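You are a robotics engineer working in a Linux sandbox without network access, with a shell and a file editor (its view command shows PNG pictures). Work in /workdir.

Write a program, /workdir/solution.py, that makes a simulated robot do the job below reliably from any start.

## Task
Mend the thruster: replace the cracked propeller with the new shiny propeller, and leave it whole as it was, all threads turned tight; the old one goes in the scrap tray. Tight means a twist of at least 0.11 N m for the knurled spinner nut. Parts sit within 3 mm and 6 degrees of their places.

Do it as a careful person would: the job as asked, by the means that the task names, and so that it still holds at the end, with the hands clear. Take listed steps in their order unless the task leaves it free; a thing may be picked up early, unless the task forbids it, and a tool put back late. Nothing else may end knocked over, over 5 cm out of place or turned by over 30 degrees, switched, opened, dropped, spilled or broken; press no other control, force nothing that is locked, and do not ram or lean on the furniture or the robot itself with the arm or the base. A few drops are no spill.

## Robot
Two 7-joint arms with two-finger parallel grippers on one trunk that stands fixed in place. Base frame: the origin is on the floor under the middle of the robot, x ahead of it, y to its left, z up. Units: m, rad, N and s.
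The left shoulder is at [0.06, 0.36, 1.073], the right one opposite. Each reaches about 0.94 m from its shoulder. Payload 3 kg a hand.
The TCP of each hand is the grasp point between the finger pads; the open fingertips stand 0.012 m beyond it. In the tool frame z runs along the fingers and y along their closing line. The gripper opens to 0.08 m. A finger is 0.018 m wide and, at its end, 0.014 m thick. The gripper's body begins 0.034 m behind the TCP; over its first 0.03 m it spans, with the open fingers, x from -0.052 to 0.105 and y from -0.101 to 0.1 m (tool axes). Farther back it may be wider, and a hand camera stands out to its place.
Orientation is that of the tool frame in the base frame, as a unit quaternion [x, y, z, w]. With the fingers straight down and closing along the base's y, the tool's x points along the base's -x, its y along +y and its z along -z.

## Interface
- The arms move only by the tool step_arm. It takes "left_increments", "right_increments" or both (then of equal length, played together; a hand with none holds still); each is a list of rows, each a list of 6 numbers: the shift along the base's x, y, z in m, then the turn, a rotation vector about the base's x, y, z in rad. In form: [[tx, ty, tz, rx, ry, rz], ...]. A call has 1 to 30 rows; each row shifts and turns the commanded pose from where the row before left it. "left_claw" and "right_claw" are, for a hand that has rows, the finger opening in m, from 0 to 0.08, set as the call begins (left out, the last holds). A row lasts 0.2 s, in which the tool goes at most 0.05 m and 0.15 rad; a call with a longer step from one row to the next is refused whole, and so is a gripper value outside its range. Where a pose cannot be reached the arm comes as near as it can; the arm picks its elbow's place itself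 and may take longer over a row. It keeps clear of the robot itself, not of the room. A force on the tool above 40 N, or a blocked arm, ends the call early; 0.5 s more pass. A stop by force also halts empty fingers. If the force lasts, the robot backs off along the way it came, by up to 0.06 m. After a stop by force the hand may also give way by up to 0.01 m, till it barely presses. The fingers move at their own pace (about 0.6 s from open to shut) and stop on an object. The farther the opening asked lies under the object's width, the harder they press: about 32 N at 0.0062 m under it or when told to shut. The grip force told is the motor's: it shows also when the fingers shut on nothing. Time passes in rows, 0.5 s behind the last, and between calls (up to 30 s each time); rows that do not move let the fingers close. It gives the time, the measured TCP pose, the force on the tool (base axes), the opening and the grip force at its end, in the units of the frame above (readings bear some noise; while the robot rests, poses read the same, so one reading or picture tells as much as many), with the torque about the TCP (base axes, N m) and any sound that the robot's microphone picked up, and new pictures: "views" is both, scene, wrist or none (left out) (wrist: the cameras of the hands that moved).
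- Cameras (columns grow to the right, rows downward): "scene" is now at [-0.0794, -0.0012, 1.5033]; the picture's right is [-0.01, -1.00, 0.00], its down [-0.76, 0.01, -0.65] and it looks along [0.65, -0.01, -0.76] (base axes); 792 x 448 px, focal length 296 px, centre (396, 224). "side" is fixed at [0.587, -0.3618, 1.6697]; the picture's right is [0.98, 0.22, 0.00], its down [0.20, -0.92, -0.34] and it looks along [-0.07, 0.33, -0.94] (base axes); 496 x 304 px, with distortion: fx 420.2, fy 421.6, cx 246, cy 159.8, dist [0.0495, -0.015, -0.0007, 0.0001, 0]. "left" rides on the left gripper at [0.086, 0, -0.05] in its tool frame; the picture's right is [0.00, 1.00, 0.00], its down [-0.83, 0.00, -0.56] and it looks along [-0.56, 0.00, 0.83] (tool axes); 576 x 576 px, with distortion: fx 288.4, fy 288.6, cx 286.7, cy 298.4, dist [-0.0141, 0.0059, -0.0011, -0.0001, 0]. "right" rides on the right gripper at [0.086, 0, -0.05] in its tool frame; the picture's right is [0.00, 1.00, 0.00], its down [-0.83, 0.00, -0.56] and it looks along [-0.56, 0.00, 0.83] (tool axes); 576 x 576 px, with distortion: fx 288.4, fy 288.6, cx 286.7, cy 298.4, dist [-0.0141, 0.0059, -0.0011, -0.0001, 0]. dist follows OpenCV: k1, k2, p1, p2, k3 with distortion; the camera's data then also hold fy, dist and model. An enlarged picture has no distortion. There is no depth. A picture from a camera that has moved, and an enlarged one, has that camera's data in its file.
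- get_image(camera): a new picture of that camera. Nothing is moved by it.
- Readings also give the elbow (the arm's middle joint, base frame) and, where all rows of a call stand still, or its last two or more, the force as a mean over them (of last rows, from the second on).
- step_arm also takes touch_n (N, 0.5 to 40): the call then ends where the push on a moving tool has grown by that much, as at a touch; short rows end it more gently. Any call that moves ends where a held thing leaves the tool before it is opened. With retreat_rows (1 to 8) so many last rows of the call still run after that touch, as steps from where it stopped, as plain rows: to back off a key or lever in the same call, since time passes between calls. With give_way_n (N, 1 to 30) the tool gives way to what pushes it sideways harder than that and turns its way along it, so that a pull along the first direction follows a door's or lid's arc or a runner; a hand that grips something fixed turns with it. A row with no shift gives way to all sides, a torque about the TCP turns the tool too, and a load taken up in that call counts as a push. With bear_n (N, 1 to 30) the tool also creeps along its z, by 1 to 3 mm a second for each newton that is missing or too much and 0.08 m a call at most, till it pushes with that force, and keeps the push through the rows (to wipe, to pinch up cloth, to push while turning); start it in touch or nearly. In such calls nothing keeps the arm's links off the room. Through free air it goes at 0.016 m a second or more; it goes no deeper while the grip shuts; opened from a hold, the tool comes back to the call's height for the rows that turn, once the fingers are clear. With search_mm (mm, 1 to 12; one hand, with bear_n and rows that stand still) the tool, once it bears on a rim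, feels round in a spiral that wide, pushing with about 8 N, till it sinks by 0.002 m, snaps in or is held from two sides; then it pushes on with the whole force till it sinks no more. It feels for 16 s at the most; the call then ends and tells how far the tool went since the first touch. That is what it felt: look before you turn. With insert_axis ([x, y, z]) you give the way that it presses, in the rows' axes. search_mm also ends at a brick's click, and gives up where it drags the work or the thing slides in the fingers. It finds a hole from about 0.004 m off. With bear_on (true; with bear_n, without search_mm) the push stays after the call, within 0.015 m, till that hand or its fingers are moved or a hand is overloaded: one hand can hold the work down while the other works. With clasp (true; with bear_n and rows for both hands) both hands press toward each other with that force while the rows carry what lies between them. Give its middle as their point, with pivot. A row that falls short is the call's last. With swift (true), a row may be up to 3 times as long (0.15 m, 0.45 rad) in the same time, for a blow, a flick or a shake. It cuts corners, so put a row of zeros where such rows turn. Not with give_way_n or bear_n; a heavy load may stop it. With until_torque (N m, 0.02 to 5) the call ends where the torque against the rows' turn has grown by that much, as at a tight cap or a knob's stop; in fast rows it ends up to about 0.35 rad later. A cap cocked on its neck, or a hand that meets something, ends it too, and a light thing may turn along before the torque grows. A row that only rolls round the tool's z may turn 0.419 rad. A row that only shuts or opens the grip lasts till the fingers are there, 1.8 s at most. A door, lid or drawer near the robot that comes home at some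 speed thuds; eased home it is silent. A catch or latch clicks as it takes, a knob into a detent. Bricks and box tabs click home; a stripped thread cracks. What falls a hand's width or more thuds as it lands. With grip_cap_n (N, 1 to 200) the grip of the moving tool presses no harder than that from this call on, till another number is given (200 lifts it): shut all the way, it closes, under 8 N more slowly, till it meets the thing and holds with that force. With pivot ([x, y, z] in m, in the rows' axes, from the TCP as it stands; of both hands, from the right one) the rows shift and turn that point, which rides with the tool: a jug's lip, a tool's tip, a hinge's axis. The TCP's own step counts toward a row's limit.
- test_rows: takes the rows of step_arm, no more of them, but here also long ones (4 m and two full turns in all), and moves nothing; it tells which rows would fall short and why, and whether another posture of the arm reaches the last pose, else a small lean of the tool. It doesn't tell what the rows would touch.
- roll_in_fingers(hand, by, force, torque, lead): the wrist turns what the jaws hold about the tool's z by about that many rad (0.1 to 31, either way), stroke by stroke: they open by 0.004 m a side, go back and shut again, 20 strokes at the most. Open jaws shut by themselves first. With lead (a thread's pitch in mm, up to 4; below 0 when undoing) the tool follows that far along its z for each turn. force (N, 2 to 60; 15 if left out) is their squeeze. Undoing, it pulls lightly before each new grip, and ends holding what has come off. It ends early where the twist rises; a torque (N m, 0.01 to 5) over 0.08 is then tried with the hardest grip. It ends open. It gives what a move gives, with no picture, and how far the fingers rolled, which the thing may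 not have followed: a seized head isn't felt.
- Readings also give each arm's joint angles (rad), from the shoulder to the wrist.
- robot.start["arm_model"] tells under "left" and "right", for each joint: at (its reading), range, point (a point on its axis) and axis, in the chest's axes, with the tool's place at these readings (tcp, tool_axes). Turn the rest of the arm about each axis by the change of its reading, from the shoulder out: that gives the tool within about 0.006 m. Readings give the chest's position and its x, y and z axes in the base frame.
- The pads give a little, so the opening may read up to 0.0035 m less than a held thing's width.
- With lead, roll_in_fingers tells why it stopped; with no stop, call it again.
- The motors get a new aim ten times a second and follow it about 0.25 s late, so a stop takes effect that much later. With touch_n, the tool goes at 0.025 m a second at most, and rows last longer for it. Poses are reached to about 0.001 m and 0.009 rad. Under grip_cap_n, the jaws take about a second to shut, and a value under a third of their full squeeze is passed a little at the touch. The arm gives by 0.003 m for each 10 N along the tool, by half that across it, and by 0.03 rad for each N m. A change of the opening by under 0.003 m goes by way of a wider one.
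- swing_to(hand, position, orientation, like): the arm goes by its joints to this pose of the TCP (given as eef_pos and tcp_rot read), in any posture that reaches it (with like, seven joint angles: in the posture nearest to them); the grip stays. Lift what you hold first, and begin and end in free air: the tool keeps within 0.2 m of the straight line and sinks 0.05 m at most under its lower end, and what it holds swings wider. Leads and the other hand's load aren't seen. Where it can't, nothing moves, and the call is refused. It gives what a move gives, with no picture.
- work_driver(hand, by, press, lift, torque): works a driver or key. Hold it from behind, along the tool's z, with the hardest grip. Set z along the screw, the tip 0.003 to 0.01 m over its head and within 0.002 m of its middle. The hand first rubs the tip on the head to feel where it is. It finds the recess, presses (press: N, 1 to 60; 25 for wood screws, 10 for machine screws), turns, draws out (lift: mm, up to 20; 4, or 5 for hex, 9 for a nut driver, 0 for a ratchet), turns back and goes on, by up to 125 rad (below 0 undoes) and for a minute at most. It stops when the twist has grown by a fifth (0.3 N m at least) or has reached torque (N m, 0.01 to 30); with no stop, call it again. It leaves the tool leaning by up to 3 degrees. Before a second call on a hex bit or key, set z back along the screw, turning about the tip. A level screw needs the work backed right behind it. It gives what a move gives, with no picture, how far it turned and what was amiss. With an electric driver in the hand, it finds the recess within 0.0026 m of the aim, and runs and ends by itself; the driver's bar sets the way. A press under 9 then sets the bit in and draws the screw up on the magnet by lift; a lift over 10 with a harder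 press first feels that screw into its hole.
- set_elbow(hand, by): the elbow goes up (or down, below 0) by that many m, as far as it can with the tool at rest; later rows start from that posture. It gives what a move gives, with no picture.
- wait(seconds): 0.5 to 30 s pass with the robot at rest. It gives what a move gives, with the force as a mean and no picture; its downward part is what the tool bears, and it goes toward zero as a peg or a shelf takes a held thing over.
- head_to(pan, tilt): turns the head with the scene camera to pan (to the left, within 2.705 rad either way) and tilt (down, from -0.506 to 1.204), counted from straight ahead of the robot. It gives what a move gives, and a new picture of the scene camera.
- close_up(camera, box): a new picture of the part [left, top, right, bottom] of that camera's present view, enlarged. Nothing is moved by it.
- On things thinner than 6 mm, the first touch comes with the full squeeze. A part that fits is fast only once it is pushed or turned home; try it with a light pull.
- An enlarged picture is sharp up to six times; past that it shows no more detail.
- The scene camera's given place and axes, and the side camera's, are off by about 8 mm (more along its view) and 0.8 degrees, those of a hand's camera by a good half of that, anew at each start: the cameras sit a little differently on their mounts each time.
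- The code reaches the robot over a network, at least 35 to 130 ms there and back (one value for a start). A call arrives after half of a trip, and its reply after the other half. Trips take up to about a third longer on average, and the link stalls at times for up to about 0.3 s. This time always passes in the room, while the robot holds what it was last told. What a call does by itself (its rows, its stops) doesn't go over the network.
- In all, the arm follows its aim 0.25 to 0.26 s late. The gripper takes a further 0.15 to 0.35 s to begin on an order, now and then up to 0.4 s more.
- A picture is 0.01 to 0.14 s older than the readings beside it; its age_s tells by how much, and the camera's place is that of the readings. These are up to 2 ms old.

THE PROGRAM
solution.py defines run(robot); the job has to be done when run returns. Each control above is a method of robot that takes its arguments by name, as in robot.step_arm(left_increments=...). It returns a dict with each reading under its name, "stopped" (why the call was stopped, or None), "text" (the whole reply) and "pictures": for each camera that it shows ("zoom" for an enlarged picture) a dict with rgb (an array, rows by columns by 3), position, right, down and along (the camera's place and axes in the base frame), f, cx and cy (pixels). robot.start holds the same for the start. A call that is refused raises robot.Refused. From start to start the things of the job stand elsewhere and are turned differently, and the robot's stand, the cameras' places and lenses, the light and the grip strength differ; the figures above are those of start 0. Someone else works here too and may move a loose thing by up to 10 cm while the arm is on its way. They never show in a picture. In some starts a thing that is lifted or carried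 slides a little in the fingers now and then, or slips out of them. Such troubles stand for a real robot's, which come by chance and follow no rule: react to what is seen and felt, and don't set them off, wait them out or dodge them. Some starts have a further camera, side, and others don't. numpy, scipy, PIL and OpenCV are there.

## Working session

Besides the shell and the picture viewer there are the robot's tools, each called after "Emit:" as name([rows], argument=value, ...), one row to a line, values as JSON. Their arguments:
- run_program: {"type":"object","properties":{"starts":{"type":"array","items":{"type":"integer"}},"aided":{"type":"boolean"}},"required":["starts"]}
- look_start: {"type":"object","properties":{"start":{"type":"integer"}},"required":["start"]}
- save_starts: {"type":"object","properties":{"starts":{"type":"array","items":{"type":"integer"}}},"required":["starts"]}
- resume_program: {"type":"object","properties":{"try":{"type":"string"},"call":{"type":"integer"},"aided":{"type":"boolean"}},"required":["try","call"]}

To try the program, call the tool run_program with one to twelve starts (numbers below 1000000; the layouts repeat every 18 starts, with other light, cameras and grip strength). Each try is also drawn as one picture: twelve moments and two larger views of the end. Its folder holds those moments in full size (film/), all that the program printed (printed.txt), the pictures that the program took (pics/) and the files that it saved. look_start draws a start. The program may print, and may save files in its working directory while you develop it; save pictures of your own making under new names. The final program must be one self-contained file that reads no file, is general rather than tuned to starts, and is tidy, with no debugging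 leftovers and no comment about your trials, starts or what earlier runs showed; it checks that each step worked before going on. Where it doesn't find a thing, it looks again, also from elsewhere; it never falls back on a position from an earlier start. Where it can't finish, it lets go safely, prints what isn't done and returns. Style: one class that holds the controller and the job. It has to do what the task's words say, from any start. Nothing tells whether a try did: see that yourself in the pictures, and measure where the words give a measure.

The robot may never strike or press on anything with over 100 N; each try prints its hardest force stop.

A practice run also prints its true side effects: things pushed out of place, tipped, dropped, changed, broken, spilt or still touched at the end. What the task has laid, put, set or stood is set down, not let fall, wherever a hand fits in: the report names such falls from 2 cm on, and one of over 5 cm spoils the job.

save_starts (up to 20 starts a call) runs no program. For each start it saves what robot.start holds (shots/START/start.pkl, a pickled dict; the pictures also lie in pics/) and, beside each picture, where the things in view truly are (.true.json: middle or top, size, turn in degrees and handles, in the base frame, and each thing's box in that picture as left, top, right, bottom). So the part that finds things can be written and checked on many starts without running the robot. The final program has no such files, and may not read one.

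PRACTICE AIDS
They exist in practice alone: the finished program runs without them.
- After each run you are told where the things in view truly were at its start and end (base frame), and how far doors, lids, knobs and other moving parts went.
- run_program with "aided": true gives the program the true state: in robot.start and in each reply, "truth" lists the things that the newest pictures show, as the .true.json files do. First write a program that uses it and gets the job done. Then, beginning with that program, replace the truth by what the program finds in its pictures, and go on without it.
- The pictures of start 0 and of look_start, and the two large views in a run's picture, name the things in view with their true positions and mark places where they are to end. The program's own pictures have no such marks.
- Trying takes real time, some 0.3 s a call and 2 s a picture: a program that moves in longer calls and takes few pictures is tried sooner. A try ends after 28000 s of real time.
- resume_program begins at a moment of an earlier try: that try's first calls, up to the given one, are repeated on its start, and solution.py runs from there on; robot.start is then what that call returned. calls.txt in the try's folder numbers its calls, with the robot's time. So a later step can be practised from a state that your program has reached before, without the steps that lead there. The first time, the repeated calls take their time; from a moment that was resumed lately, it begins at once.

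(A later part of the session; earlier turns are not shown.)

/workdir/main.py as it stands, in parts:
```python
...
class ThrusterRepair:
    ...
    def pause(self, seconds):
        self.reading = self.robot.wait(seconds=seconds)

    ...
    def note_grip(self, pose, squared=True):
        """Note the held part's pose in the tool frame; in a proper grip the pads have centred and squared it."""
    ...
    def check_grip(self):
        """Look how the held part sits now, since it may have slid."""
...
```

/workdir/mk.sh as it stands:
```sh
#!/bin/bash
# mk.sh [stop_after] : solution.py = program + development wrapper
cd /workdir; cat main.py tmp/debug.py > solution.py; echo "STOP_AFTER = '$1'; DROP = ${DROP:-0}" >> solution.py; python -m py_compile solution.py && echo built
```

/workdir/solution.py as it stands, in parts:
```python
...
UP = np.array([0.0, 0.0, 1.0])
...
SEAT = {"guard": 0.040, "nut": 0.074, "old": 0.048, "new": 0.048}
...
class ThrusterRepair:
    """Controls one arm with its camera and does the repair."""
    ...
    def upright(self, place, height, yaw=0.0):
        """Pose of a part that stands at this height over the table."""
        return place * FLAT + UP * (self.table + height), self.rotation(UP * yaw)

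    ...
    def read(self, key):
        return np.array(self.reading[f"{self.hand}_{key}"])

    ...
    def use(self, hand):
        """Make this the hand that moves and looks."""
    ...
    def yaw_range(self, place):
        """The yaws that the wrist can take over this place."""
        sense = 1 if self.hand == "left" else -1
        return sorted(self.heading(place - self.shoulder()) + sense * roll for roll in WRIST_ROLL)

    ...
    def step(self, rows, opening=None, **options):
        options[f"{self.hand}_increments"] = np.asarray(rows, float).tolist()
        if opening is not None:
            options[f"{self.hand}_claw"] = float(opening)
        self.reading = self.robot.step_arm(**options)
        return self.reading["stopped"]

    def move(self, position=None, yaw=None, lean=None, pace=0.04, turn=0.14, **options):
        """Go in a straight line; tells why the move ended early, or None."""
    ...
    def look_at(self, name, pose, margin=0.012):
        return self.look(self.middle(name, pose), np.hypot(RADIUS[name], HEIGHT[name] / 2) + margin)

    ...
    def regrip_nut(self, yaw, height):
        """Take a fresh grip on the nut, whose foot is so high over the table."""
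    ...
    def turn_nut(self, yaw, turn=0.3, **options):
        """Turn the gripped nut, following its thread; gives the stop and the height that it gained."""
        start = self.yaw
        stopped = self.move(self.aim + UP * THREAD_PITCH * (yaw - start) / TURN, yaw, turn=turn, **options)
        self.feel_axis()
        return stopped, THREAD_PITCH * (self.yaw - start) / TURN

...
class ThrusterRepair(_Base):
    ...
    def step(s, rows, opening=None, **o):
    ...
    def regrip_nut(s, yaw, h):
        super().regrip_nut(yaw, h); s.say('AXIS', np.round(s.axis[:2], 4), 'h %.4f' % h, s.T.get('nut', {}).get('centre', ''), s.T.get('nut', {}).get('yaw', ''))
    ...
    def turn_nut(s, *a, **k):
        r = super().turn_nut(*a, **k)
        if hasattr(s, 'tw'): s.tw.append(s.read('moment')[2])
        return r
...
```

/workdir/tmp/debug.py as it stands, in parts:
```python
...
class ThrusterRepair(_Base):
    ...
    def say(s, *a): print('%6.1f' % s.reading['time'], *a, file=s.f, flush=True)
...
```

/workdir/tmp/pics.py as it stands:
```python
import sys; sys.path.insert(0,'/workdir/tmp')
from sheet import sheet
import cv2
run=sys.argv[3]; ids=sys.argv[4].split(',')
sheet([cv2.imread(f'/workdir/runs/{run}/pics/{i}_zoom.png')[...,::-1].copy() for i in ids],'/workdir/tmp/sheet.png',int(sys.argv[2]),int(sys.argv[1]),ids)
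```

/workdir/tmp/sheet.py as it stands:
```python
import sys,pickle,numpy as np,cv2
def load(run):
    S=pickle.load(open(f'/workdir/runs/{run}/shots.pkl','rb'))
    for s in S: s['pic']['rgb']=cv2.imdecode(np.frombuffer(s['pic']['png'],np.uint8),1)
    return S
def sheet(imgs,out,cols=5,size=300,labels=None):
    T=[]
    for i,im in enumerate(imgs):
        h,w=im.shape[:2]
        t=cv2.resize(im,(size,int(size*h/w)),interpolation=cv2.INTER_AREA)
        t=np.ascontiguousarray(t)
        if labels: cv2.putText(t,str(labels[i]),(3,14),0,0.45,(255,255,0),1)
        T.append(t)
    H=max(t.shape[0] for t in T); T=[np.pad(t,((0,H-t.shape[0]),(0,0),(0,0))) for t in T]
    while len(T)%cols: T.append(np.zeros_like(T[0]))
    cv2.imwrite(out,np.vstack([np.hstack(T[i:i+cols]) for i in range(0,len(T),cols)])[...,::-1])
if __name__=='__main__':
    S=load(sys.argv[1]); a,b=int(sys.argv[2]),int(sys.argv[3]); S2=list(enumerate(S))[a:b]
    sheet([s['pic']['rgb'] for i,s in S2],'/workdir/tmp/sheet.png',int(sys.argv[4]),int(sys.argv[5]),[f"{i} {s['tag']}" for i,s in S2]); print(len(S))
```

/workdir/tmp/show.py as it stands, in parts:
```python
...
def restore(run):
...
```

```bash
cd /workdir; L=runs/037_start2018/log.txt; sed -n 166,245p $L | cut -c1-150; echo ....;  sed -n 86,116p $L | cut -c1-170
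```

```text
 265.1 STEP <lambda> table 0.7404 axis [ 0.67190248 -0.03471797  0.        ]
 266.1  m2 [ 0.6884 -0.1563  0.8909] y80 F [0 0 0] M 0.03 w 0.0396   
 267.9  m4 [ 0.6681 -0.0341  0.8897] y80 F [-1  0  0] M 0.04 w 0.0374   
 268.7  m1 [ 0.6681 -0.0341  0.8897] y80 F [0 0 0] M -0.01 w 0.0374   
 271.8  m7 [ 0.6704 -0.0352  0.8272] y80 F [0 0 1] M 0.0 w 0.0374 {'touch_n': 8}  
 273.8  m7 [ 0.6708 -0.0345  0.8276] y-64 F [0 0 0] M 0.01 w 0.0374   
 274.5  m1 [ 0.6708 -0.0347  0.8273] y-63 F [ 0 -1  0] M -0.01 w 0.0374   
 275.3  m1 [ 0.6723 -0.0357  0.8283] y-64 F [0 0 0] M -0.01 w 0.0374   
 276.1  m1 [ 0.6723 -0.0345  0.8284] y-64 F [0 0 0] M 0.01 w 0.0374   
 276.8  m1 [ 0.6722 -0.0345  0.8284] y-64 F [0 0 0] M -0.01 w 0.0374   
 278.0  m1 [ 0.6717 -0.035   0.8272] y-64 F [-3 -2  0] M 0.05 w 0.0222   
 278.0 AXIS [ 0.6717 -0.0348] h 0.0740 [0.672, -0.035, 0.825] -45.0
 281.9  m17 [ 0.6719 -0.0352  0.8285] y-148 F [0 0 3] M -0.01 w 0.0216   
 283.1  m1 [ 0.6717 -0.0353  0.8274] y-148 F [0 0 0] M 0.02 w 0.0377   
 286.1  m12 [ 0.6725 -0.0362  0.8277] y-58 F [ 0  0 -1] M 0.04 w 0.0377   
 286.9  m1 [ 0.672  -0.0346  0.8289] y-58 F [ 0 -1  0] M -0.03 w 0.0377   
 288.0  m1 [ 0.6715 -0.0348  0.8288] y-57 F [-2 -1  1] M 0.02 w 0.0221   
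 288.0 AXIS [ 0.6718 -0.0351] h 0.0748 [0.672, -0.035, 0.826] -134.0
 291.8  m16 [ 0.6721 -0.0349  0.8296] y-148 F [-4 -4  2] M 0.04 w 0.022   
 293.4  m1 [ 0.6721 -0.0348  0.8296] y-148 F [0 0 0] M -0.02 w 0.0376   
 296.5  m13 [ 0.6723 -0.0353  0.8289] y-64 F [ 0 -1 -1] M 0.05 w 0.0376   
 297.3  m1 [ 0.6712 -0.0348  0.829 ] y-63 F [ 0 -1  0] M 0.01 w 0.0376   
 298.1  m1 [ 0.6722 -0.0342  0.8293] y-63 F [1 0 1] M 0.02 w 0.0376   
 298.8  m1 [ 0.671  -0.0354  0.8291] y-64 F [1 0 0] M -0.01 w 0.0376   
 299.6  m1 [ 0.6721 -0.0346  0.8293] y-64 F [0 0 0] M 0.0 w 0.0376   
 300.7  m1 [ 0.6717 -0.0349  0.829 ] y-64 F [-2 -1  1] M 0.01 w 0.0222   
 300.7 AXIS [ 0.6718 -0.0351] h 0.0755 [0.672, -0.035, 0.827] 135.0
 304.7  m17 [ 0.672  -0.0349  0.8301] y-148 F [ 0 -1  2] M 0.01 w 0.0219   
 305.9  m1 [ 0.6721 -0.035   0.8289] y-149 F [0 0 0] M 0.02 w 0.038   
 308.8  m12 [ 0.6723 -0.0354  0.829 ] y-59 F [ 0 -1 -1] M 0.0 w 0.038   
 309.6  m1 [ 0.6722 -0.0345  0.8309] y-57 F [0 0 0] M 0.0 w 0.038   
 310.4  m1 [ 0.6718 -0.0345  0.8296] y-58 F [0 1 0] M 0.0 w 0.038   
 311.1  m1 [ 0.6717 -0.0357  0.8298] y-58 F [-1  1  1] M 0.01 w 0.038   
 311.9  m1 [ 0.6716 -0.0352  0.8295] y-58 F [ 0  0 -1] M -0.01 w 0.038   
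 313.1  m1 [ 0.6715 -0.035   0.8298] y-58 F [0 1 1] M 0.01 w 0.0221   
 313.1 AXIS [ 0.6717 -0.0352] h 0.0763 [0.672, -0.035, 0.828] 48.0
 316.8  m16 [ 0.6721 -0.0349  0.8309] y-148 F [ 2 -2  1] M 0.02 w 0.022   
 317.9  m5 [ 0.6721 -0.0349  0.831 ] y-148 F [ 3 -2  0] M 0.01 w 0.022 {'touch_n': 5} the force on the tool changed by as much as was  
 318.7  m1 [ 0.6721 -0.0349  0.831 ] y-148 F [ 3 -2  0] M -0.02 w 0.022   
 319.8  m1 [ 0.6709 -0.035   0.831 ] y-149 F [ 0 -1  0] M 0.01 w 0.0379   
 323.0  m13 [ 0.6706 -0.0351  0.8304] y-64 F [ 0 -1 -1] M 0.01 w 0.0379   
 323.8  m1 [ 0.6722 -0.0349  0.8314] y-63 F [0 0 0] M -0.04 w 0.0379   
 324.7  m1 [ 0.6711 -0.0347  0.8307] y-64 F [0 0 1] M -0.01 w 0.0379   
 325.4  m1 [ 0.671  -0.0357  0.8307] y-64 F [0 0 0] M -0.01 w 0.0379   
 326.2  m1 [ 0.6721 -0.0354  0.8311] y-64 F [-1  0  0] M 0.01 w 0.0379   
 327.4  m1 [ 0.6719 -0.0355  0.8311] y-63 F [-1  0 -1] M -0.01 w 0.022   
 327.4 AXIS [ 0.6717 -0.0352] h 0.0770 [0.672, -0.035, 0.828] -42.0
 331.3  m17 [ 0.6717 -0.0353  0.832 ] y-148 F [-4 -1  2] M 0.03 w 0.0217   
 332.6  m5 [ 0.6717 -0.0353  0.832 ] y-148 F [-1  0  0] M 0.01 w 0.0217 {'touch_n': 5} the force on the tool changed by as much as was  
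 333.3  m1 [ 0.6717 -0.0354  0.832 ] y-148 F [-4 -3  0] M 0.02 w 0.0217   
 334.9  m1 [ 0.6717 -0.0354  0.8321] y-148 F [0 0 0] M -0.02 w 0.038   
 337.9  m12 [ 0.6722 -0.0362  0.8326] y-59 F [0 0 0] M -0.02 w 0.038   
 338.8  m1 [ 0.6713 -0.0349  0.8316] y-58 F [0 0 0] M 0.01 w 0.038   
 339.6  m1 [ 0.6714 -0.0349  0.8318] y-58 F [ 0 -1  0] M 0.0 w 0.038   
 340.7  m1 [ 0.6718 -0.0352  0.8317] y-58 F [-2 -2  0] M 0.02 w 0.0221   
 340.7 AXIS [ 0.6718 -0.0352] h 0.0778 [0.672, -0.035, 0.829] -129.0
 344.5  m16 [ 0.6717 -0.0352  0.8324] y-148 F [-2 -3  2] M -0.03 w 0.0218   
 345.6  m5 [ 0.6717 -0.0352  0.8324] y-148 F [-1 -1  0] M 0.06 w 0.0218 {'touch_n': 5} the force on the tool changed by as much as was  
 346.4  m1 [ 0.6717 -0.0352  0.8324] y-149 F [-5 -3  1] M 0.01 w 0.0218   
 347.8  m1 [ 0.6718 -0.0352  0.8325] y-149 F [ 0  0 -1] M 0.03 w 0.0379   
 351.1  m13 [ 0.6725 -0.0342  0.8318] y-64 F [0 0 0] M 0.01 w 0.0379   
 351.8  m1 [ 0.6725 -0.0351  0.8324] y-64 F [ 0 -1  1] M 0.03 w 0.0379   
 352.6  m1 [ 0.6718 -0.0353  0.8336] y-63 F [0 0 0] M -0.01 w 0.0379   
 353.4  m1 [ 0.6716 -0.0351  0.8322] y-63 F [0 0 0] M -0.02 w 0.0379   
 354.5  m1 [ 0.6716 -0.0352  0.8323] y-64 F [0 0 0] M -0.01 w 0.0222   
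 354.5 AXIS [ 0.6717 -0.0352] h 0.0785 [0.672, -0.035, 0.83] 139.0
 358.5  m17 [ 0.6716 -0.0352  0.8331] y-149 F [-1 -2  2] M 0.04 w 0.0221   
 359.5  m5 [ 0.6716 -0.0352  0.8331] y-149 F [1 0 0] M -0.02 w 0.0221 {'touch_n': 5} the force on the tool changed by as much as was  
 360.2  m1 [ 0.6716 -0.0352  0.8331] y-149 F [ 0  0 -1] M 0.01 w 0.0221   
 361.4  m1 [ 0.6716 -0.0352  0.8331] y-149 F [0 0 0] M -0.02 w 0.0379   
 364.4  m12 [ 0.6715 -0.036   0.8331] y-58 F [0 0 0] M 0.04 w 0.0379   
 365.1  m1 [ 0.6714 -0.0345  0.8332] y-58 F [1 0 0] M -0.01 w 0.0379   
 365.9  m1 [ 0.6711 -0.0347  0.8319] y-58 F [0 1 1] M 0.01 w 0.0379   
 366.6  m1 [ 0.6722 -0.036   0.833 ] y-58 F [0 0 0] M 0.0 w 0.0379   
 367.4  m1 [ 0.6722 -0.0352  0.834 ] y-58 F [1 0 1] M 0.02 w 0.0379   
 368.6  m1 [ 0.6714 -0.0345  0.834 ] y-58 F [1 1 1] M -0.01 w 0.022   
 368.6 AXIS [ 0.6717 -0.0352] h 0.0793 [0.672, -0.035, 0.831] 54.0
 372.3  m16 [ 0.6718 -0.0347  0.835 ] y-149 F [ 0 -1  2] M 0.03 w 0.0219   
 373.9  m5 [ 0.6721 -0.0349  0.846 ] y-149 F [ 0 -1 -1] M 0.03 w 0.0219 {'touch_n': 5}  
 373.9 SPOT nut [ 0.786 -0.235  0.   ]
....
 124.3  m1 [0.5975 0.0029 0.7667] y-260 F [0 1 0] M 0.0 w 0.0601   
 125.9  m1 [0.5975 0.0029 0.7671] y-260 F [1 0 0] M 0.02 w 0.0314   
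 125.9 GRIP guard [61.6 27.2 -4.3] [-0.85 -0.48  0.2 ]
 125.9 SPOT guard [ 0.546 -0.083  0.   ]
 128.5  m9 [0.597  0.0019 0.9319] y-260 F [0 0 0] M 0.0 w 0.0313   
 134.4  m24 [ 0.4998 -0.0792  0.9317] y-150 F [ 0  0 -1] M 0.01 w 0.0245   
 135.5 FIT guard [23] 0.00 [ 0.5471 -0.0835  0.8838] tilt 54 yaw 150 err [ 6.9 -0.4 11.6] dyaw -33 ttilt 29
 135.5 FIT guard [23] 0.06 [ 0.5412 -0.0802  0.8714] tilt 54 yaw 149 err [ 0.9 -0.9 -0.4] dyaw -34 ttilt 29
 136.6  m1 [ 0.4999 -0.0792  0.9318] y-150 F [0 1 0] M -0.03 w 0.0245   
 141.6  m27 [ 0.4991 -0.0793  0.8319] y-150 F [0 0 1] M -0.03 w 0.0245 {'touch_n': 3} the force on the tool changed by as much as was  
 142.6 FIT guard [25] 0.00 [ 0.5463 -0.0836  0.7839] tilt 54 yaw 150 err [ 7.1 -0.5 11.7] dyaw -33 ttilt 29
 142.6 FIT guard [25] 0.09 [ 0.5372 -0.0773  0.7697] tilt 55 yaw 146 err [-2.5 -1.1 -3. ] dyaw -37 ttilt 29
 142.6 TROUBLE the guard did not come down on its place
 142.6 SPOT guard [ 0.622 -0.159  0.   ]
 144.1  m3 [ 0.4985 -0.0792  0.8765] y-150 F [ 0 -1  0] M 0.0 w 0.0245   
 145.4  m4 [ 0.5831 -0.1313  0.876 ] y-180 F [-1  0  0] M 0.05 w 0.0245   
 146.5 FIT guard [26] 0.08 [ 0.6138 -0.145   0.8142] tilt 46 yaw 125 err [-3.1  1.6  2.6] dyaw -28 ttilt 29
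 146.5 FIT guard [26] 0.06 [ 0.6177 -0.1552  0.8155] tilt 52 yaw 122 err [ 1.1 -2.7  1. ] dyaw -31 ttilt 29
 147.6  m1 [ 0.5829 -0.1316  0.8762] y-180 F [0 0 0] M 0.01 w 0.0245   
 150.4  m16 [ 0.5826 -0.1315  0.832 ] y-180 F [0 0 1] M 0.01 w 0.0245 {'touch_n': 3} the force on the tool changed by as much as was  
 151.4 FIT guard [28] 0.00 [ 0.6217 -0.1586  0.7842] tilt 54 yaw 120 err [ 5.9 -3.  11.8] dyaw -33 ttilt 29
 151.4 FIT guard [28] 0.06 [ 0.6178 -0.1525  0.7711] tilt 53 yaw 119 err [ 0.3 -0.4 -0.6] dyaw -34 ttilt 29
 151.4 SPOT guard [ 0.754 -0.135  0.   ]
 153.3  m5 [ 0.5824 -0.1298  0.9313] y-180 F [0 0 0] M 0.03 w 0.0244   
 155.6  m9 [ 0.7669 -0.0888  0.9322] y-250 F [ 0  0 -1] M -0.05 w 0.0246   
 156.7 FIT guard [29] 0.00 [ 0.7541 -0.1342  0.8846] tilt 54 yaw 50 err [-2.  -6.3 11.5] dyaw -33 ttilt 28
 156.7 FIT guard [29] 0.20 [ 0.7648 -0.1254  0.8663] tilt 46 yaw 55 err [ 1.7 -0.1 -2.1] dyaw -28 ttilt 28
 157.8  m1 [ 0.7664 -0.0886  0.9328] y-250 F [1 0 0] M 0.01 w 0.0246   
 162.8  m27 [ 0.7664 -0.0886  0.832 ] y-250 F [0 0 0] M -0.01 w 0.0246 {'touch_n': 3} the force on the tool changed by as much as was  
 163.8 FIT guard [31] 0.06 [ 0.762  -0.1242  0.7729] tilt 49 yaw 52 err [0.6 2.9 3.5] dyaw -31 ttilt 28
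 163.8 FIT guard [31] 0.00 [ 0.7541 -0.1342  0.7768] tilt 54 yaw 50 err [-1.  -6.3  4.7] dyaw -33 ttilt 28
```

```bash
cd /workdir; python - <<'EOF'
L=[l.split() for l in open('/workdir/runs/036_start2018/calls.txt') if l[0].isdigit()]
t=[float(l[1]) for l in L]
out=''
for i in range(48,416):
    d=t[i]-t[i-1]
    if d>3.6: out+='\n%s@%.0f: '%(L[i][0],t[i])
    out+='%.1f '%d
print(out)
EOF
```

```text
3.1 2.4 0.7 0.8 0.8 0.7 1.0 
56@74: 3.9 1.2 3.1 0.7 1.2 
61@84: 3.8 1.1 3.2 0.8 0.7 0.8 0.7 1.2 
69@97: 4.0 1.1 3.0 1.2 
73@106: 3.9 1.1 0.8 1.1 3.2 0.8 0.7 1.2 
81@119: 4.0 1.1 0.7 1.2 2.9 0.8 0.8 0.7 0.8 1.2 
91@133: 3.7 1.2 0.8 1.2 3.1 0.8 1.1 
98@145: 4.0 1.1 0.8 1.0 2.9 0.8 0.8 0.7 0.8 1.2 
108@159: 3.7 2.2 0.7 1.6 1.0 3.1 0.8 0.8 0.7 0.8 1.2 
119@175: 3.9 1.3 0.8 1.6 2.9 0.8 0.8 1.1 
127@189: 3.9 1.2 0.8 1.6 3.2 0.7 0.8 0.8 0.7 1.2 
137@204: 4.1 1.2 0.8 1.6 2.9 0.9 0.8 0.8 0.7 1.2 
147@219: 4.0 1.2 0.8 1.6 2.9 0.8 0.7 0.8 1.2 
156@233: 4.0 1.4 0.7 1.6 3.0 0.8 0.7 0.8 1.1 
165@246: 3.8 1.2 0.8 1.6 3.3 0.7 0.8 0.8 0.7 1.2 
175@262: 4.0 1.2 0.8 1.5 3.0 0.8 0.7 0.8 0.8 1.1 
185@276: 3.8 1.3 0.7 1.6 1.1 1.0 0.8 0.7 2.9 3.1 0.8 0.8 0.7 0.8 1.2 
200@298: 3.9 1.2 0.7 1.6 3.0 0.7 0.8 1.2 
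208@310: 3.7 1.4 0.7 1.6 3.2 0.7 0.8 0.8 1.1 
217@325: 4.0 1.2 0.8 1.6 2.9 0.8 0.8 1.3 
225@338: 4.0 1.3 0.8 1.6 3.1 0.8 0.7 0.8 1.2 
234@352: 3.9 1.2 0.7 1.6 3.1 0.7 0.8 1.0 
242@365: 3.7 1.3 0.7 1.6 3.2 0.7 0.8 0.8 1.3 
251@380: 4.0 1.3 0.8 1.1 3.0 0.8 0.7 0.8 1.2 
260@393: 3.7 1.3 0.7 1.6 3.2 0.8 1.1 
267@406: 4.0 1.2 0.7 1.2 3.0 0.7 0.8 0.7 1.4 
276@419: 3.8 1.2 0.8 1.4 3.1 0.8 0.8 0.7 0.8 1.2 
286@434: 4.1 1.3 0.8 1.4 2.9 0.8 0.8 0.7 1.0 
295@447: 3.7 1.3 0.8 1.6 3.1 0.8 0.8 0.7 1.6 1.9 
305@464: 3.9 1.3 0.7 1.6 3.0 0.9 0.8 0.7 0.8 1.2 
315@479: 3.7 1.3 0.8 1.1 3.2 0.8 0.7 0.8 1.1 
324@492: 4.0 1.2 0.8 1.5 3.0 0.8 0.8 0.7 0.8 1.1 
334@507: 3.8 1.1 0.8 1.5 1.0 1.0 0.7 0.8 2.8 3.2 0.8 0.7 0.8 0.8 1.3 
349@528: 4.0 1.3 0.7 1.4 3.2 0.7 0.8 0.7 0.8 1.2 
359@543: 3.7 1.3 0.8 1.1 3.3 0.8 0.8 1.1 
367@556: 4.0 1.2 0.8 1.4 2.9 0.8 0.8 0.7 0.8 1.2 
377@570: 3.7 1.3 0.8 1.4 3.3 1.2 
383@582: 3.9 1.3 0.7 1.6 3.0 0.7 0.8 1.2 
391@595: 3.7 1.2 0.8 1.5 3.2 0.8 0.7 0.8 1.2 
400@609: 4.1 1.4 0.8 1.1 3.0 0.8 0.7 0.8 0.8 1.1 
410@624: 3.8 1.5 0.9 3.4 1.0 0.1 0.2 
```

```bash
cd /workdir; cat > tmp/mkres2.py <<'EOF'
import sys,base64,zlib,subprocess; sys.path.insert(0,'/workdir/tmp')
from show import *
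j,D=restore(sys.argv[1]); S=dict(D['state']); S['failed_grips']=[]
cast=[v for v in D['views'] if v['on_hand']][-1]['cast']
am=pickle.load(open('/workdir/shots/6/start.pkl','rb'))['arm_model']
blob=base64.b64encode(zlib.compress(pickle.dumps((S,cast,am)))).decode()
subprocess.run('./mk.sh',shell=True,cwd='/workdir')
open('/workdir/solution.py','a').write(f'''
import base64,zlib
_S,_cast,_am=pickle.loads(zlib.decompress(base64.b64decode("{blob}")))
class Proxy:
    def __init__(p,r):
        p.r=r; p.first=r.start; p.start=dict(r.wait(seconds=0.5),arm_model=_am); p.start['pictures']={{c:r.get_image(camera=c)['pictures'][c] for c in ('scene','left','right')}}
    def __getattr__(p,k): return getattr(p.r,k)
def run(robot):
    s=ThrusterRepair(Proxy(robot))
    for k,v in _S.items(): setattr(s,k,v)
    s.use(s.hand); s.eye['cast']=_cast
    print([l[:300] for l in robot.start['text'].split('\\n') if not l.startswith(('left','chest','head','truth','right_j','right_el'))])
'''+open(sys.argv[2]).read())
EOF
cat > tmp/body1.py <<'EOF'
    s.poses['nut']=s.upright(s.axis,0.08); s.poses['old']=s.upright(s.axis,SEAT['old']); s.poses['new']=s.upright(np.array([0.713,-0.246,0]),0); s.poses['guard']=s.upright(np.array([0.546,-0.083,0]),0)
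    s.look_at('nut',s.poses['nut']); s.step([np.zeros(6)]); print(s.T.get('nut'))
    s.held='nut'; s.held_width=0.022
    rest=s.aim
    print(s.move(rest + UP * 0.012, pace=0.0025, touch_n=5)); print(s.T.get('nut'))
    s.look_at('nut',s.poses['nut'])
    print(s.move(rest)); print(s.T.get('nut'))
    low,high=s.yaw_range(s.axis)
    for k in range(3):
        s.regrip_nut(low,0.08); s.turn_nut(high); s.look_at('nut',s.poses['nut']); rest=s.aim
        r=s.move(rest + UP * 0.012, pace=0.0025, touch_n=5); print(r,s.T.get('nut'))
        if not r: break
        s.move(rest)
EOF
python tmp/mkres2.py 037_start2018 tmp/body1.py
```

```text
built
```

Emit:
resume_program(try="036_start2018", call=119, aided=true)

```text
start 2018: the program ran to its end; ended at 224 s after 41 calls; force stops 0; side effects: th nut is still touched; picture: runs/038_start2018/film.png
truly, at the start (base frame, m): shiny propeller middle [0.713, -0.246, 0.753], turned 89.0 degrees; knurled spinner nut middle [0.672, -0.035, 0.825], turned -45.0 degrees; duct guard middle [0.672, -0.035, 0.823], turned -45.0 degrees; cracked propeller middle [0.676, -0.039, 0.801], turned -45.0 degrees; scrap tray top [0.525, 0.059, 0.744], turned -53.0 degrees; scrap tray middle [0.525, 0.059, 0.752], turned -53.0 degrees; thruster leaflet middle [0.803, 0.078, 0.873], turned -46.0 degrees
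truly, at the end (base frame, m): shiny propeller middle [0.713, -0.246, 0.753], turned 89.0 degrees; knurled spinner nut middle [0.672, -0.035, 0.831], turned -42.0 degrees; duct guard middle [0.545, -0.083, 0.782], turned -45.0 degrees; cracked propeller middle [0.676, -0.039, 0.801], turned -45.0 degrees; scrap tray top [0.525, 0.059, 0.744], turned -53.0 degrees; thruster leaflet middle [0.803, 0.078, 0.873], turned -46.0 degrees; scrap tray middle [0.525, 0.059, 0.752], turned -53.0 degrees
['time: 175.4', 'right_eef_pos: [0.6727, -0.0346, 0.8375]', 'right_tcp_rot: [0.962, 0.271, 0.0, 0.002]', 'right_contact_force: [-2.8, 2.1, 8.3]', 'right_moment: [-0.12, 0.04, -0.04]', 'right_gripper_width: 0.0211', 'right_grasp_force: 30.6', "right joints allow a turn about the tool's z of: [5.76, -0.873]"]
{'name': 'knurled spinner nut', 'centre': [0.672, -0.035, 0.831], 'size': [0.024, 0.024, 0.022], 'yaw': -42.0, 'tilt': 0, 'foot_top_z': [0.82, 0.842]}
stopped in row 4 (right hand): the force on the tool changed by as much as was asked; the commanded pose now lies on the row's line, as far along as the tool got
{'name': 'knurled spinner nut', 'centre': [0.672, -0.035, 0.831], 'size': [0.024, 0.024, 0.022], 'yaw': -42.0, 'tilt': 0, 'foot_top_z': [0.82, 0.842]}
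None
{'name': 'knurled spinner nut', 'centre': [0.672, -0.035, 0.831], 'size': [0.024, 0.024, 0.022], 'yaw': -42.0, 'tilt': 0, 'foot_top_z': [0.82, 0.842]}
stopped in row 4 (right hand): the force on the tool changed by as much as was asked; the commanded pose now lies on the row's line, as far along as the tool got {'name': 'knurled spinner nut', 'centre': [0.672, -0.035, 0.831], 'size': [0.024, 0.024, 0.022], 'yaw': -42.0, 'tilt': 0, 'foot_top_z': [0.82, 0.842]}
stopped in row 3 (right hand): the force on the tool changed by as much as was asked; the commanded pose now lies on the row's line, as far along as the tool got {'name': 'knurled spinner nut', 'centre': [0.672, -0.035, 0.831], 'size': [0.024, 0.024, 0.022], 'yaw': -42.0, 'tilt': 0, 'foot_top_z': [0.82, 0.842]}
stopped in row 4 (right hand): the force on the tool changed by as much as was asked; the commanded pose now lies on the row's line, as far along as the tool got {'name': 'knurled spinner nut', 'centre': [0.672, -0.035, 0.831], 'size': [0.024, 0.024, 0.022], 'yaw': -42.0, 'tilt': 0, 'foot_top_z': [0.82, 0.842]}
```

```bash
cd /workdir; cut -c1-150 runs/038_start2018/log.txt; python tmp/pics.py 420 3 038_start2018 $(ls runs/038_start2018/pics | grep zoom.png | sed 's/_zoom.png//' | tail -5 | paste -sd,)
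```

```text
 177.6  m1 [ 0.6728 -0.0346  0.8375] y-148 F [-2  0  8] M 0.01 w 0.0211   
 178.9  m5 [ 0.6728 -0.0346  0.8375] y-148 F [1 2 0] M -0.05 w 0.0211 {'touch_n': 5} the force on the tool changed by as much as was  
 179.8  m1 [ 0.6728 -0.0346  0.8375] y-148 F [0 3 0] M 0.04 w 0.0211   
 180.9  m1 [ 0.6727 -0.0358  0.8375] y-149 F [-1  1  0] M -0.02 w 0.0384   
 184.1  m13 [ 0.6707 -0.0349  0.8345] y-64 F [-1  1  1] M 0.01 w 0.0384   
 184.9  m1 [ 0.6716 -0.0355  0.8335] y-63 F [0 0 0] M 0.03 w 0.0384   
 185.6  m1 [ 0.6714 -0.0356  0.8344] y-63 F [0 0 0] M 0.0 w 0.0384   
 186.4  m1 [ 0.6718 -0.0348  0.8342] y-64 F [1 0 0] M 0.01 w 0.0384   
 187.6  m1 [ 0.6716 -0.035   0.8341] y-64 F [-1 -1  0] M -0.01 w 0.0219   
 187.6 AXIS [ 0.6717 -0.0351] h 0.0800 [0.672, -0.035, 0.831] -42.0
 191.5  m17 [ 0.6729 -0.0345  0.8372] y-149 F [-1  0  6] M -0.08 w 0.0212   
 192.9  m5 [ 0.673  -0.0345  0.8372] y-149 F [ 0 -1  1] M 0.01 w 0.0212 {'touch_n': 5} the force on the tool changed by as much as was  
 193.7  m1 [ 0.6729 -0.0346  0.8372] y-149 F [5 2 1] M -0.02 w 0.0212   
 195.3  m1 [ 0.6729 -0.0346  0.8372] y-149 F [ 0 -1  0] M 0.01 w 0.0381   
 198.4  m13 [ 0.6711 -0.0355  0.8341] y-64 F [ 0  0 -1] M 0.0 w 0.0381   
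 199.2  m1 [ 0.6712 -0.0354  0.8342] y-64 F [0 0 0] M -0.01 w 0.0381   
 200.0  m1 [ 0.6722 -0.0348  0.8341] y-63 F [-1  0  0] M -0.01 w 0.0381   
 200.7  m1 [ 0.6719 -0.0357  0.8341] y-64 F [0 0 0] M 0.02 w 0.0381   
 201.5  m1 [ 0.672  -0.0356  0.8342] y-64 F [0 0 0] M 0.02 w 0.0381   
 202.7  m1 [ 0.6716 -0.035   0.8343] y-64 F [ 1 -1  1] M 0.04 w 0.0219   
 202.7 AXIS [ 0.6717 -0.0352] h 0.0800 [0.672, -0.035, 0.831] -42.0
 206.6  m17 [ 0.6723 -0.0349  0.8372] y-148 F [-1  0  7] M -0.06 w 0.0211   
 207.9  m5 [ 0.6723 -0.0349  0.8372] y-148 F [3 3 0] M 0.02 w 0.0211 {'touch_n': 5} the force on the tool changed by as much as was  
 208.7  m1 [ 0.6723 -0.0349  0.8372] y-148 F [2 2 2] M -0.02 w 0.0211   
 209.8  m1 [ 0.671  -0.0358  0.8345] y-148 F [0 0 0] M -0.01 w 0.0382   
 213.0  m13 [ 0.671  -0.0344  0.8336] y-64 F [0 0 0] M 0.01 w 0.0382   
 213.8  m1 [ 0.6705 -0.0355  0.8332] y-63 F [0 0 0] M 0.0 w 0.0382   
 214.5  m1 [ 0.6716 -0.0357  0.8344] y-64 F [0 0 1] M -0.01 w 0.0382   
 215.3  m1 [ 0.6722 -0.0354  0.8329] y-64 F [-1  0  0] M 0.02 w 0.0382   
 216.1  m1 [ 0.6722 -0.0358  0.8341] y-63 F [0 0 0] M 0.0 w 0.0382   
 217.4  m1 [ 0.672  -0.0359  0.834 ] y-63 F [-1  0  0] M 0.01 w 0.0219   
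 217.4 AXIS [ 0.6717 -0.0352] h 0.0800 [0.672, -0.035, 0.831] -42.0
 221.4  m17 [ 0.673  -0.0346  0.8377] y-148 F [-1  1  7] M -0.09 w 0.0213   
 222.7  m5 [ 0.673  -0.0346  0.8377] y-148 F [0 0 0] M -0.04 w 0.0212 {'touch_n': 5} the force on the tool changed by as much as was  
 223.5  m1 [ 0.6729 -0.0346  0.8378] y-148 F [6 5 3] M 0.02 w 0.0212   
```

View /workdir/tmp/sheet.png

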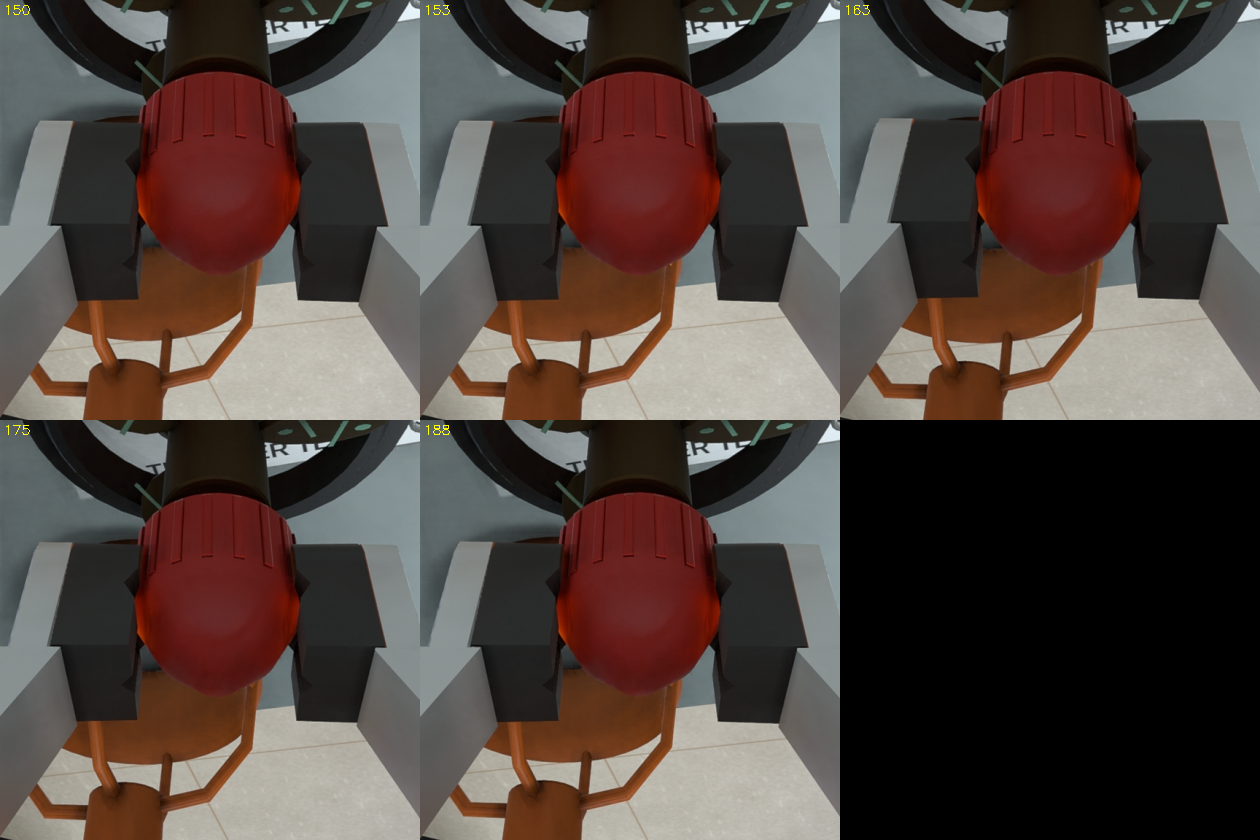

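```bash
cd /workdir; cat > tmp/body2.py <<'EOF'
    s.poses['nut']=s.upright(s.axis,0.08); s.poses['old']=s.upright(s.axis,SEAT['old']); s.poses['new']=s.upright(np.array([0.713,-0.246,0]),0); s.poses['guard']=s.upright(np.array([0.546,-0.083,0]),0)
    low,high=s.yaw_range(s.axis)
    def nut(): t=s.T.get('nut'); return t['centre'],t['yaw']
    s.regrip_nut(low,0.08); s.say('turn w/ until_torque',s.turn_nut(high,until_torque=0.1),nut())
    s.regrip_nut(s.yaw,0.08); rest=s.aim
    for k in range(14):
        s.move(s.aim+UP*0.0003); s.pause(0.5); s.say('pull',k,s.read('eef_pos'),s.read('contact_force'),nut())
EOF
python tmp/mkres2.py 037_start2018 tmp/body2.py
```

```text
built
```

Emit:
resume_program(try="036_start2018", call=119, aided=true)

```text
start 2018: the program ran to its end; ended at 219 s after 47 calls; force stops 0; side effects: th nut is still touched; picture: runs/039_start2018/film.png
truly, at the start (base frame, m): shiny propeller middle [0.713, -0.246, 0.753], turned 89.0 degrees; knurled spinner nut middle [0.672, -0.035, 0.825], turned -45.0 degrees; duct guard middle [0.672, -0.035, 0.823], turned -45.0 degrees; cracked propeller middle [0.676, -0.039, 0.801], turned -45.0 degrees; scrap tray top [0.525, 0.059, 0.744], turned -53.0 degrees; scrap tray middle [0.525, 0.059, 0.752], turned -53.0 degrees; thruster leaflet middle [0.803, 0.078, 0.873], turned -46.0 degrees
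truly, at the end (base frame, m): shiny propeller middle [0.713, -0.246, 0.753], turned 89.0 degrees; knurled spinner nut middle [0.672, -0.035, 0.831], turned -48.0 degrees; duct guard middle [0.545, -0.083, 0.782], turned -45.0 degrees; cracked propeller middle [0.676, -0.039, 0.801], turned -45.0 degrees; scrap tray top [0.525, 0.059, 0.744], turned -53.0 degrees; thruster leaflet middle [0.803, 0.078, 0.873], turned -46.0 degrees; scrap tray middle [0.525, 0.059, 0.752], turned -53.0 degrees
['time: 175.4', 'right_eef_pos: [0.6727, -0.0346, 0.8375]', 'right_tcp_rot: [0.962, 0.271, 0.0, 0.002]', 'right_contact_force: [-2.8, 2.1, 8.3]', 'right_moment: [-0.12, 0.04, -0.04]', 'right_gripper_width: 0.0211', 'right_grasp_force: 30.6', "right joints allow a turn about the tool's z of: [5.76, -0.873]"]
```

```bash
cd /workdir; ls runs | tail -2; grep -v " m1 " runs/$(ls runs | tail -1)/log.txt | cut -c1-190
```

```text
038_start2018
039_start2018
 181.3  m13 [ 0.6713 -0.0365  0.8289] y-65 F [1 0 0] M 0.01 w 0.0382   
 185.5 AXIS [ 0.6717 -0.0351] h 0.0800 [0.672, -0.035, 0.831] -42.0
 186.4  m17 [ 0.6712 -0.0343  0.8349] y-60 F [ 0 -1  1] M -0.02 w 0.022 {'until_torque': 0.1} the torque grew by the amount asked; the command 
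 186.4 turn w/ until_torque ('stopped in row 2 (right hand): the torque grew by the amount asked; the commanded pose is now the measured one', np.float64(1.0281613646786485e-05)) ([0.672, -0
 192.3 AXIS [ 0.6717 -0.0351] h 0.0800 [0.672, -0.035, 0.831] -52.0
 194.1 pull 0 [ 0.6717 -0.0353  0.8339] [2.2 1.4 0.6] ([0.672, -0.035, 0.831], -52.0)
 196.7 pull 1 [ 0.6717 -0.0353  0.834 ] [ 0.1  0.  -0.1] ([0.672, -0.035, 0.831], -52.0)
 198.5 pull 2 [ 0.6717 -0.0352  0.834 ] [-0.2 -0.5 -3.4] ([0.672, -0.035, 0.831], -52.0)
 200.4 pull 3 [ 0.6717 -0.0352  0.834 ] [-0.8  0.3 -3.6] ([0.672, -0.035, 0.831], -52.0)
 202.2 pull 4 [ 0.6717 -0.0352  0.834 ] [ 0.2  0.6 -7. ] ([0.672, -0.035, 0.831], -52.0)
 204.0 pull 5 [ 0.6717 -0.0352  0.8341] [ 0.5  3.3 -6.3] ([0.672, -0.035, 0.831], -51.0)
 205.8 pull 6 [ 0.6716 -0.0352  0.8341] [ 0.9  2.8 -7.4] ([0.672, -0.035, 0.831], -51.0)
 207.7 pull 7 [ 0.6716 -0.0352  0.8341] [ 0.6  2.3 -7.5] ([0.672, -0.035, 0.831], -51.0)
 209.5 pull 8 [ 0.6718 -0.0353  0.834 ] [ 0.6  2.6 -7.4] ([0.672, -0.035, 0.831], -51.0)
 211.3 pull 9 [ 0.6718 -0.0353  0.8345] [ 1.4  2.8 -7.8] ([0.672, -0.035, 0.831], -50.0)
 213.2 pull 10 [ 0.6716 -0.0351  0.8348] [ 1.6  2.4 -6.9] ([0.672, -0.035, 0.831], -49.0)
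 215.0 pull 11 [ 0.6716 -0.0351  0.8348] [ 1.3  3.9 -7.1] ([0.672, -0.035, 0.831], -49.0)
 216.8 pull 12 [ 0.6716 -0.0351  0.8352] [ 2.2  2.1 -7.8] ([0.672, -0.035, 0.831], -48.0)
 218.6 pull 13 [ 0.6716 -0.0353  0.8355] [-0.6 -0.5 -9. ] ([0.672, -0.035, 0.831], -48.0)
```

```bash
cd /workdir; cat > tmp/body2.py <<'EOF'
    s.poses['nut']=s.upright(s.axis,0.08); s.poses['old']=s.upright(s.axis,SEAT['old']); s.poses['new']=s.upright(np.array([0.713,-0.246,0]),0); s.poses['guard']=s.upright(np.array([0.546,-0.083,0]),0)
    low,high=s.yaw_range(s.axis)
    def nut(): t=s.T.get('nut'); return t['centre'],t['yaw']
    s.regrip_nut(low,0.08); s.say('turn w/ until_torque',bool(s.turn_nut(high,until_torque=0.1)[0]),nut())
    for k in range(10):
        s.move(s.aim+UP*0.0003); s.pause(0.5); s.say('pull',k,s.read('eef_pos'),s.read('contact_force'),s.read('moment')[2],nut())
    for k in range(4):
        s.move(s.aim+UP*0.0003,s.yaw+0.08); s.pause(0.5); s.say('pullturn',k,s.read('eef_pos'),s.read('contact_force'),s.read('moment')[2],nut())
EOF
python tmp/mkres2.py 037_start2018 tmp/body2.py
```

```text
built
```

Emit:
resume_program(try="036_start2018", call=119, aided=true)

```text
start 2018: the program ran to its end; ended at 213 s after 40 calls; force stops 0; side effects: th nut is still touched; picture: runs/040_start2018/film.png
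truly, at the start (base frame, m): shiny propeller middle [0.713, -0.246, 0.753], turned 89.0 degrees; knurled spinner nut middle [0.672, -0.035, 0.825], turned -45.0 degrees; duct guard middle [0.672, -0.035, 0.823], turned -45.0 degrees; cracked propeller middle [0.676, -0.039, 0.801], turned -45.0 degrees; scrap tray top [0.525, 0.059, 0.744], turned -53.0 degrees; scrap tray middle [0.525, 0.059, 0.752], turned -53.0 degrees; thruster leaflet middle [0.803, 0.078, 0.873], turned -46.0 degrees
truly, at the end (base frame, m): shiny propeller middle [0.713, -0.246, 0.753], turned 89.0 degrees; knurled spinner nut middle [0.671, -0.034, 0.835], turned -33.0 degrees; duct guard middle [0.545, -0.083, 0.782], turned -45.0 degrees; cracked propeller middle [0.676, -0.039, 0.801], turned -45.0 degrees; scrap tray top [0.525, 0.059, 0.744], turned -53.0 degrees; thruster leaflet middle [0.803, 0.078, 0.873], turned -46.0 degrees; scrap tray middle [0.525, 0.059, 0.752], turned -53.0 degrees
['time: 175.4', 'right_eef_pos: [0.6727, -0.0346, 0.8375]', 'right_tcp_rot: [0.962, 0.271, 0.0, 0.002]', 'right_contact_force: [-2.8, 2.1, 8.3]', 'right_moment: [-0.12, 0.04, -0.04]', 'right_gripper_width: 0.0211', 'right_grasp_force: 30.6', "right joints allow a turn about the tool's z of: [5.76, -0.873]"]
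```

```bash
cd /workdir; ls runs | tail -1; grep -v " m1 " runs/$(ls runs | tail -1)/log.txt | cut -c1-190
```

```text
040_start2018
 181.3  m13 [ 0.6713 -0.0365  0.8289] y-65 F [1 0 0] M 0.01 w 0.0382   
 185.5 AXIS [ 0.6717 -0.0351] h 0.0800 [0.672, -0.035, 0.831] -42.0
 186.4  m17 [ 0.6712 -0.0343  0.8349] y-60 F [ 0 -1  1] M -0.02 w 0.022 {'until_torque': 0.1} the torque grew by the amount asked; the command 
 186.4 turn w/ until_torque True ([0.672, -0.035, 0.831], -52.0)
 188.2 pull 0 [ 0.6712 -0.0343  0.8349] [ 0.4 -0.1  0.5] 0.0 ([0.672, -0.035, 0.831], -52.0)
 190.0 pull 1 [ 0.6712 -0.0342  0.8349] [ 1.4 -0.4  0.2] 0.01 ([0.672, -0.035, 0.831], -52.0)
 191.8 pull 2 [ 0.6712 -0.0342  0.8349] [-0.7 -3.3  0.2] -0.02 ([0.672, -0.035, 0.831], -52.0)
 193.7 pull 3 [ 0.6712 -0.0342  0.8349] [-1.  -2.9  1.2] -0.04 ([0.672, -0.035, 0.831], -52.0)
 195.5 pull 4 [ 0.6712 -0.0342  0.8349] [ 1.2  1.  -3.4] 0.01 ([0.672, -0.035, 0.831], -51.0)
 197.3 pull 5 [ 0.6712 -0.0343  0.8349] [ 0.6  0.  -2.8] 0.06 ([0.672, -0.035, 0.831], -51.0)
 199.1 pull 6 [ 0.6712 -0.0343  0.8349] [ 0.1  0.6 -5.3] 0.03 ([0.672, -0.035, 0.831], -52.0)
 201.0 pull 7 [ 0.6712 -0.0343  0.8349] [-0.8  0.1 -5.9] 0.03 ([0.672, -0.035, 0.831], -52.0)
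 202.8 pull 8 [ 0.6712 -0.0343  0.8349] [ 0.5  0.1 -6.2] 0.0 ([0.672, -0.035, 0.831], -52.0)
 204.6 pull 9 [ 0.6712 -0.0344  0.8349] [ 0.   0.1 -5.9] 0.07 ([0.672, -0.035, 0.831], -52.0)
 206.4 pullturn 0 [ 0.6712 -0.0344  0.8348] [ 0.1  0.3 -9.3] 0.02 ([0.672, -0.035, 0.831], -47.0)
 209.0 pullturn 1 [ 0.6706 -0.034   0.8377] [ 0.  -0.1  0. ] -0.02 ([0.671, -0.035, 0.834], -42.0)
 211.6 pullturn 2 [ 0.6708 -0.0337  0.8383] [-0.4  0.   0.1] 0.0 ([0.671, -0.034, 0.835], -38.0)
 213.4 pullturn 3 [ 0.6705 -0.0336  0.8389] [ 0.2  0.3 -0.4] -0.01 ([0.671, -0.034, 0.836], -33.0)
```

```bash
cd /workdir; sed -n 224,246p runs/036_start2014/calls.txt | awk '{printf "%s:%s:%s ", $1,$2,$4}'; cat > tmp/body3.py <<'EOF'
    def nut(): t=s.T.get('nut'); return t['centre'],t['yaw'],t['tilt']
    s.poses['nut']=s.upright(s.axis,0.08); s.poses['guard']=s.upright(np.array([0.58,-0.07,0]),0)
    s.step([np.zeros(6)],views='wrist'); s.say(nut(),s.read('eef_pos'),s.read('tcp_rot'),s.table,s.axis)
    s.held='nut'; s.held_width=0.022; s.note_grip(s.poses['nut'])
    s.check_grip()
    s.move(s.aim+UP*0.008,pace=0.004); s.step([np.zeros(6)],views='wrist'); s.say(nut(),s.read('eef_pos'))
    for k in range(12):
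        s.move(s.aim-UP*0.001); s.pause(0.5); s.step([np.zeros(6)],views='wrist'); s.say('down',k,s.read('eef_pos'),s.read('contact_force'),nut())
        if s.read('contact_force')[2]>12: break
EOF
python tmp/mkres2.py 037_start2014 tmp/body3.py; grep -n -A22 "STEP refit_nut" runs/037_start2014/log.txt | tail -6 | cut -c1-150;  sed -n '/STEP refit_nut/,$p' runs/037_start2014/log.txt | sed -n 23,38p | cut -c1-170
```

```text
224:301.5:step_arm 225:302.3:step_arm 226:303.6:step_arm 227:305.2:step_arm 228:306.8:step_arm 229:307.9:wait 230:307.9:close_up 231:308.8:step_arm 232:309.5:step_arm 233:310.3:step_arm 234:311.0:step_arm 235:311.8:step_arm 236:312.5:step_arm 237:313.3:step_arm 238:314.5:step_arm 239:320.1:step_arm 240:321.2:wait 241:321.3:close_up 242:322.3:step_arm 243:323.1:step_arm 244:323.8:step_arm 245:324.9:wait 246:324.9:close_up built
267- 344.2  m1 [ 0.757  -0.1108  0.7547] y-220 F [0 0 0] M -0.01 w 0.0216   
268- 344.2 GRIP nut [-0.4  0.  14.2] [-0. -0. -1.]
269- 345.8  m5 [ 0.7578 -0.1109  0.8527] y-220 F [ 0 -1  0] M -0.01 w 0.0216   
270- 347.5  m4 [ 0.7072 -0.0015  0.8512] y-240 F [0 0 0] M 0.0 w 0.0216   
271- 348.5 FIT nut [41] 1.00 [ 0.7068 -0.0012  0.8377] tilt 1 yaw -20 err [-0.1  0.6  0.7] dyaw 0 ttilt 2
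272- 348.5 FIT nut [41] 1.00 [ 0.7068 -0.0012  0.8377] tilt 1 yaw -20 err [-0.1  0.6  0.7] dyaw 0 ttilt 2
 348.5 FIT nut [41] 1.00 [ 0.7068 -0.0012  0.8377] tilt 1 yaw -20 err [-0.1  0.6  0.7] dyaw 0 ttilt 2
 348.5 GRIP nut [-0.4  0.  14.2] [-0. -0. -1.]
 349.4  m1 [ 0.7072 -0.0016  0.8513] y-240 F [ 0  1 -2] M -0.03 w 0.0216   
 350.2  m1 [ 0.7072 -0.001   0.8509] y-240 F [1 0 0] M 0.0 w 0.0216   
 351.0  m1 [ 0.7081 -0.      0.8516] y-240 F [1 1 1] M 0.01 w 0.0216   
 351.8  m1 [0.7075 0.0011 0.8527] y-240 F [ 0 -1  0] M 0.0 w 0.0216   
 352.7  m1 [0.7074 0.0005 0.8517] y-240 F [0 1 0] M -0.02 w 0.0216   
 353.9  m2 [ 0.7067 -0.0004  0.8415] y-240 F [0 0 0] M 0.0 w 0.0216   
 354.6  m1 [0.7083 0.0005 0.8414] y-240 F [0 0 0] M 0.01 w 0.0216   
 355.4  m1 [ 0.7081 -0.0007  0.8428] y-240 F [0 0 0] M -0.02 w 0.0216   
 356.1  m1 [0.7074 0.0005 0.8424] y-240 F [0 0 0] M -0.01 w 0.0216   
 356.9  m1 [ 0.7071 -0.0004  0.8408] y-240 F [ 0 -1  0] M -0.01 w 0.0216   
 358.4  m4 [ 0.7072 -0.0002  0.8347] y-240 F [1 0 0] M -0.01 w 0.0217 {'touch_n': 5} the force on the tool changed by as much as was  
 359.4 FIT nut [42] 0.81 [0.707  0.0004 0.8208] tilt 1 yaw -20 err [0.2 0.2 0.8] dyaw 0 ttilt 0
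 359.4 FIT nut [42] 0.81 [0.707  0.0004 0.8208] tilt 1 yaw -20 err [0.2 0.2 0.8] dyaw -0 ttilt 0
 360.4  m1 [ 0.7072 -0.0002  0.8347] y-240 F [ 0  0 -1] M -0.03 w 0.038   
```

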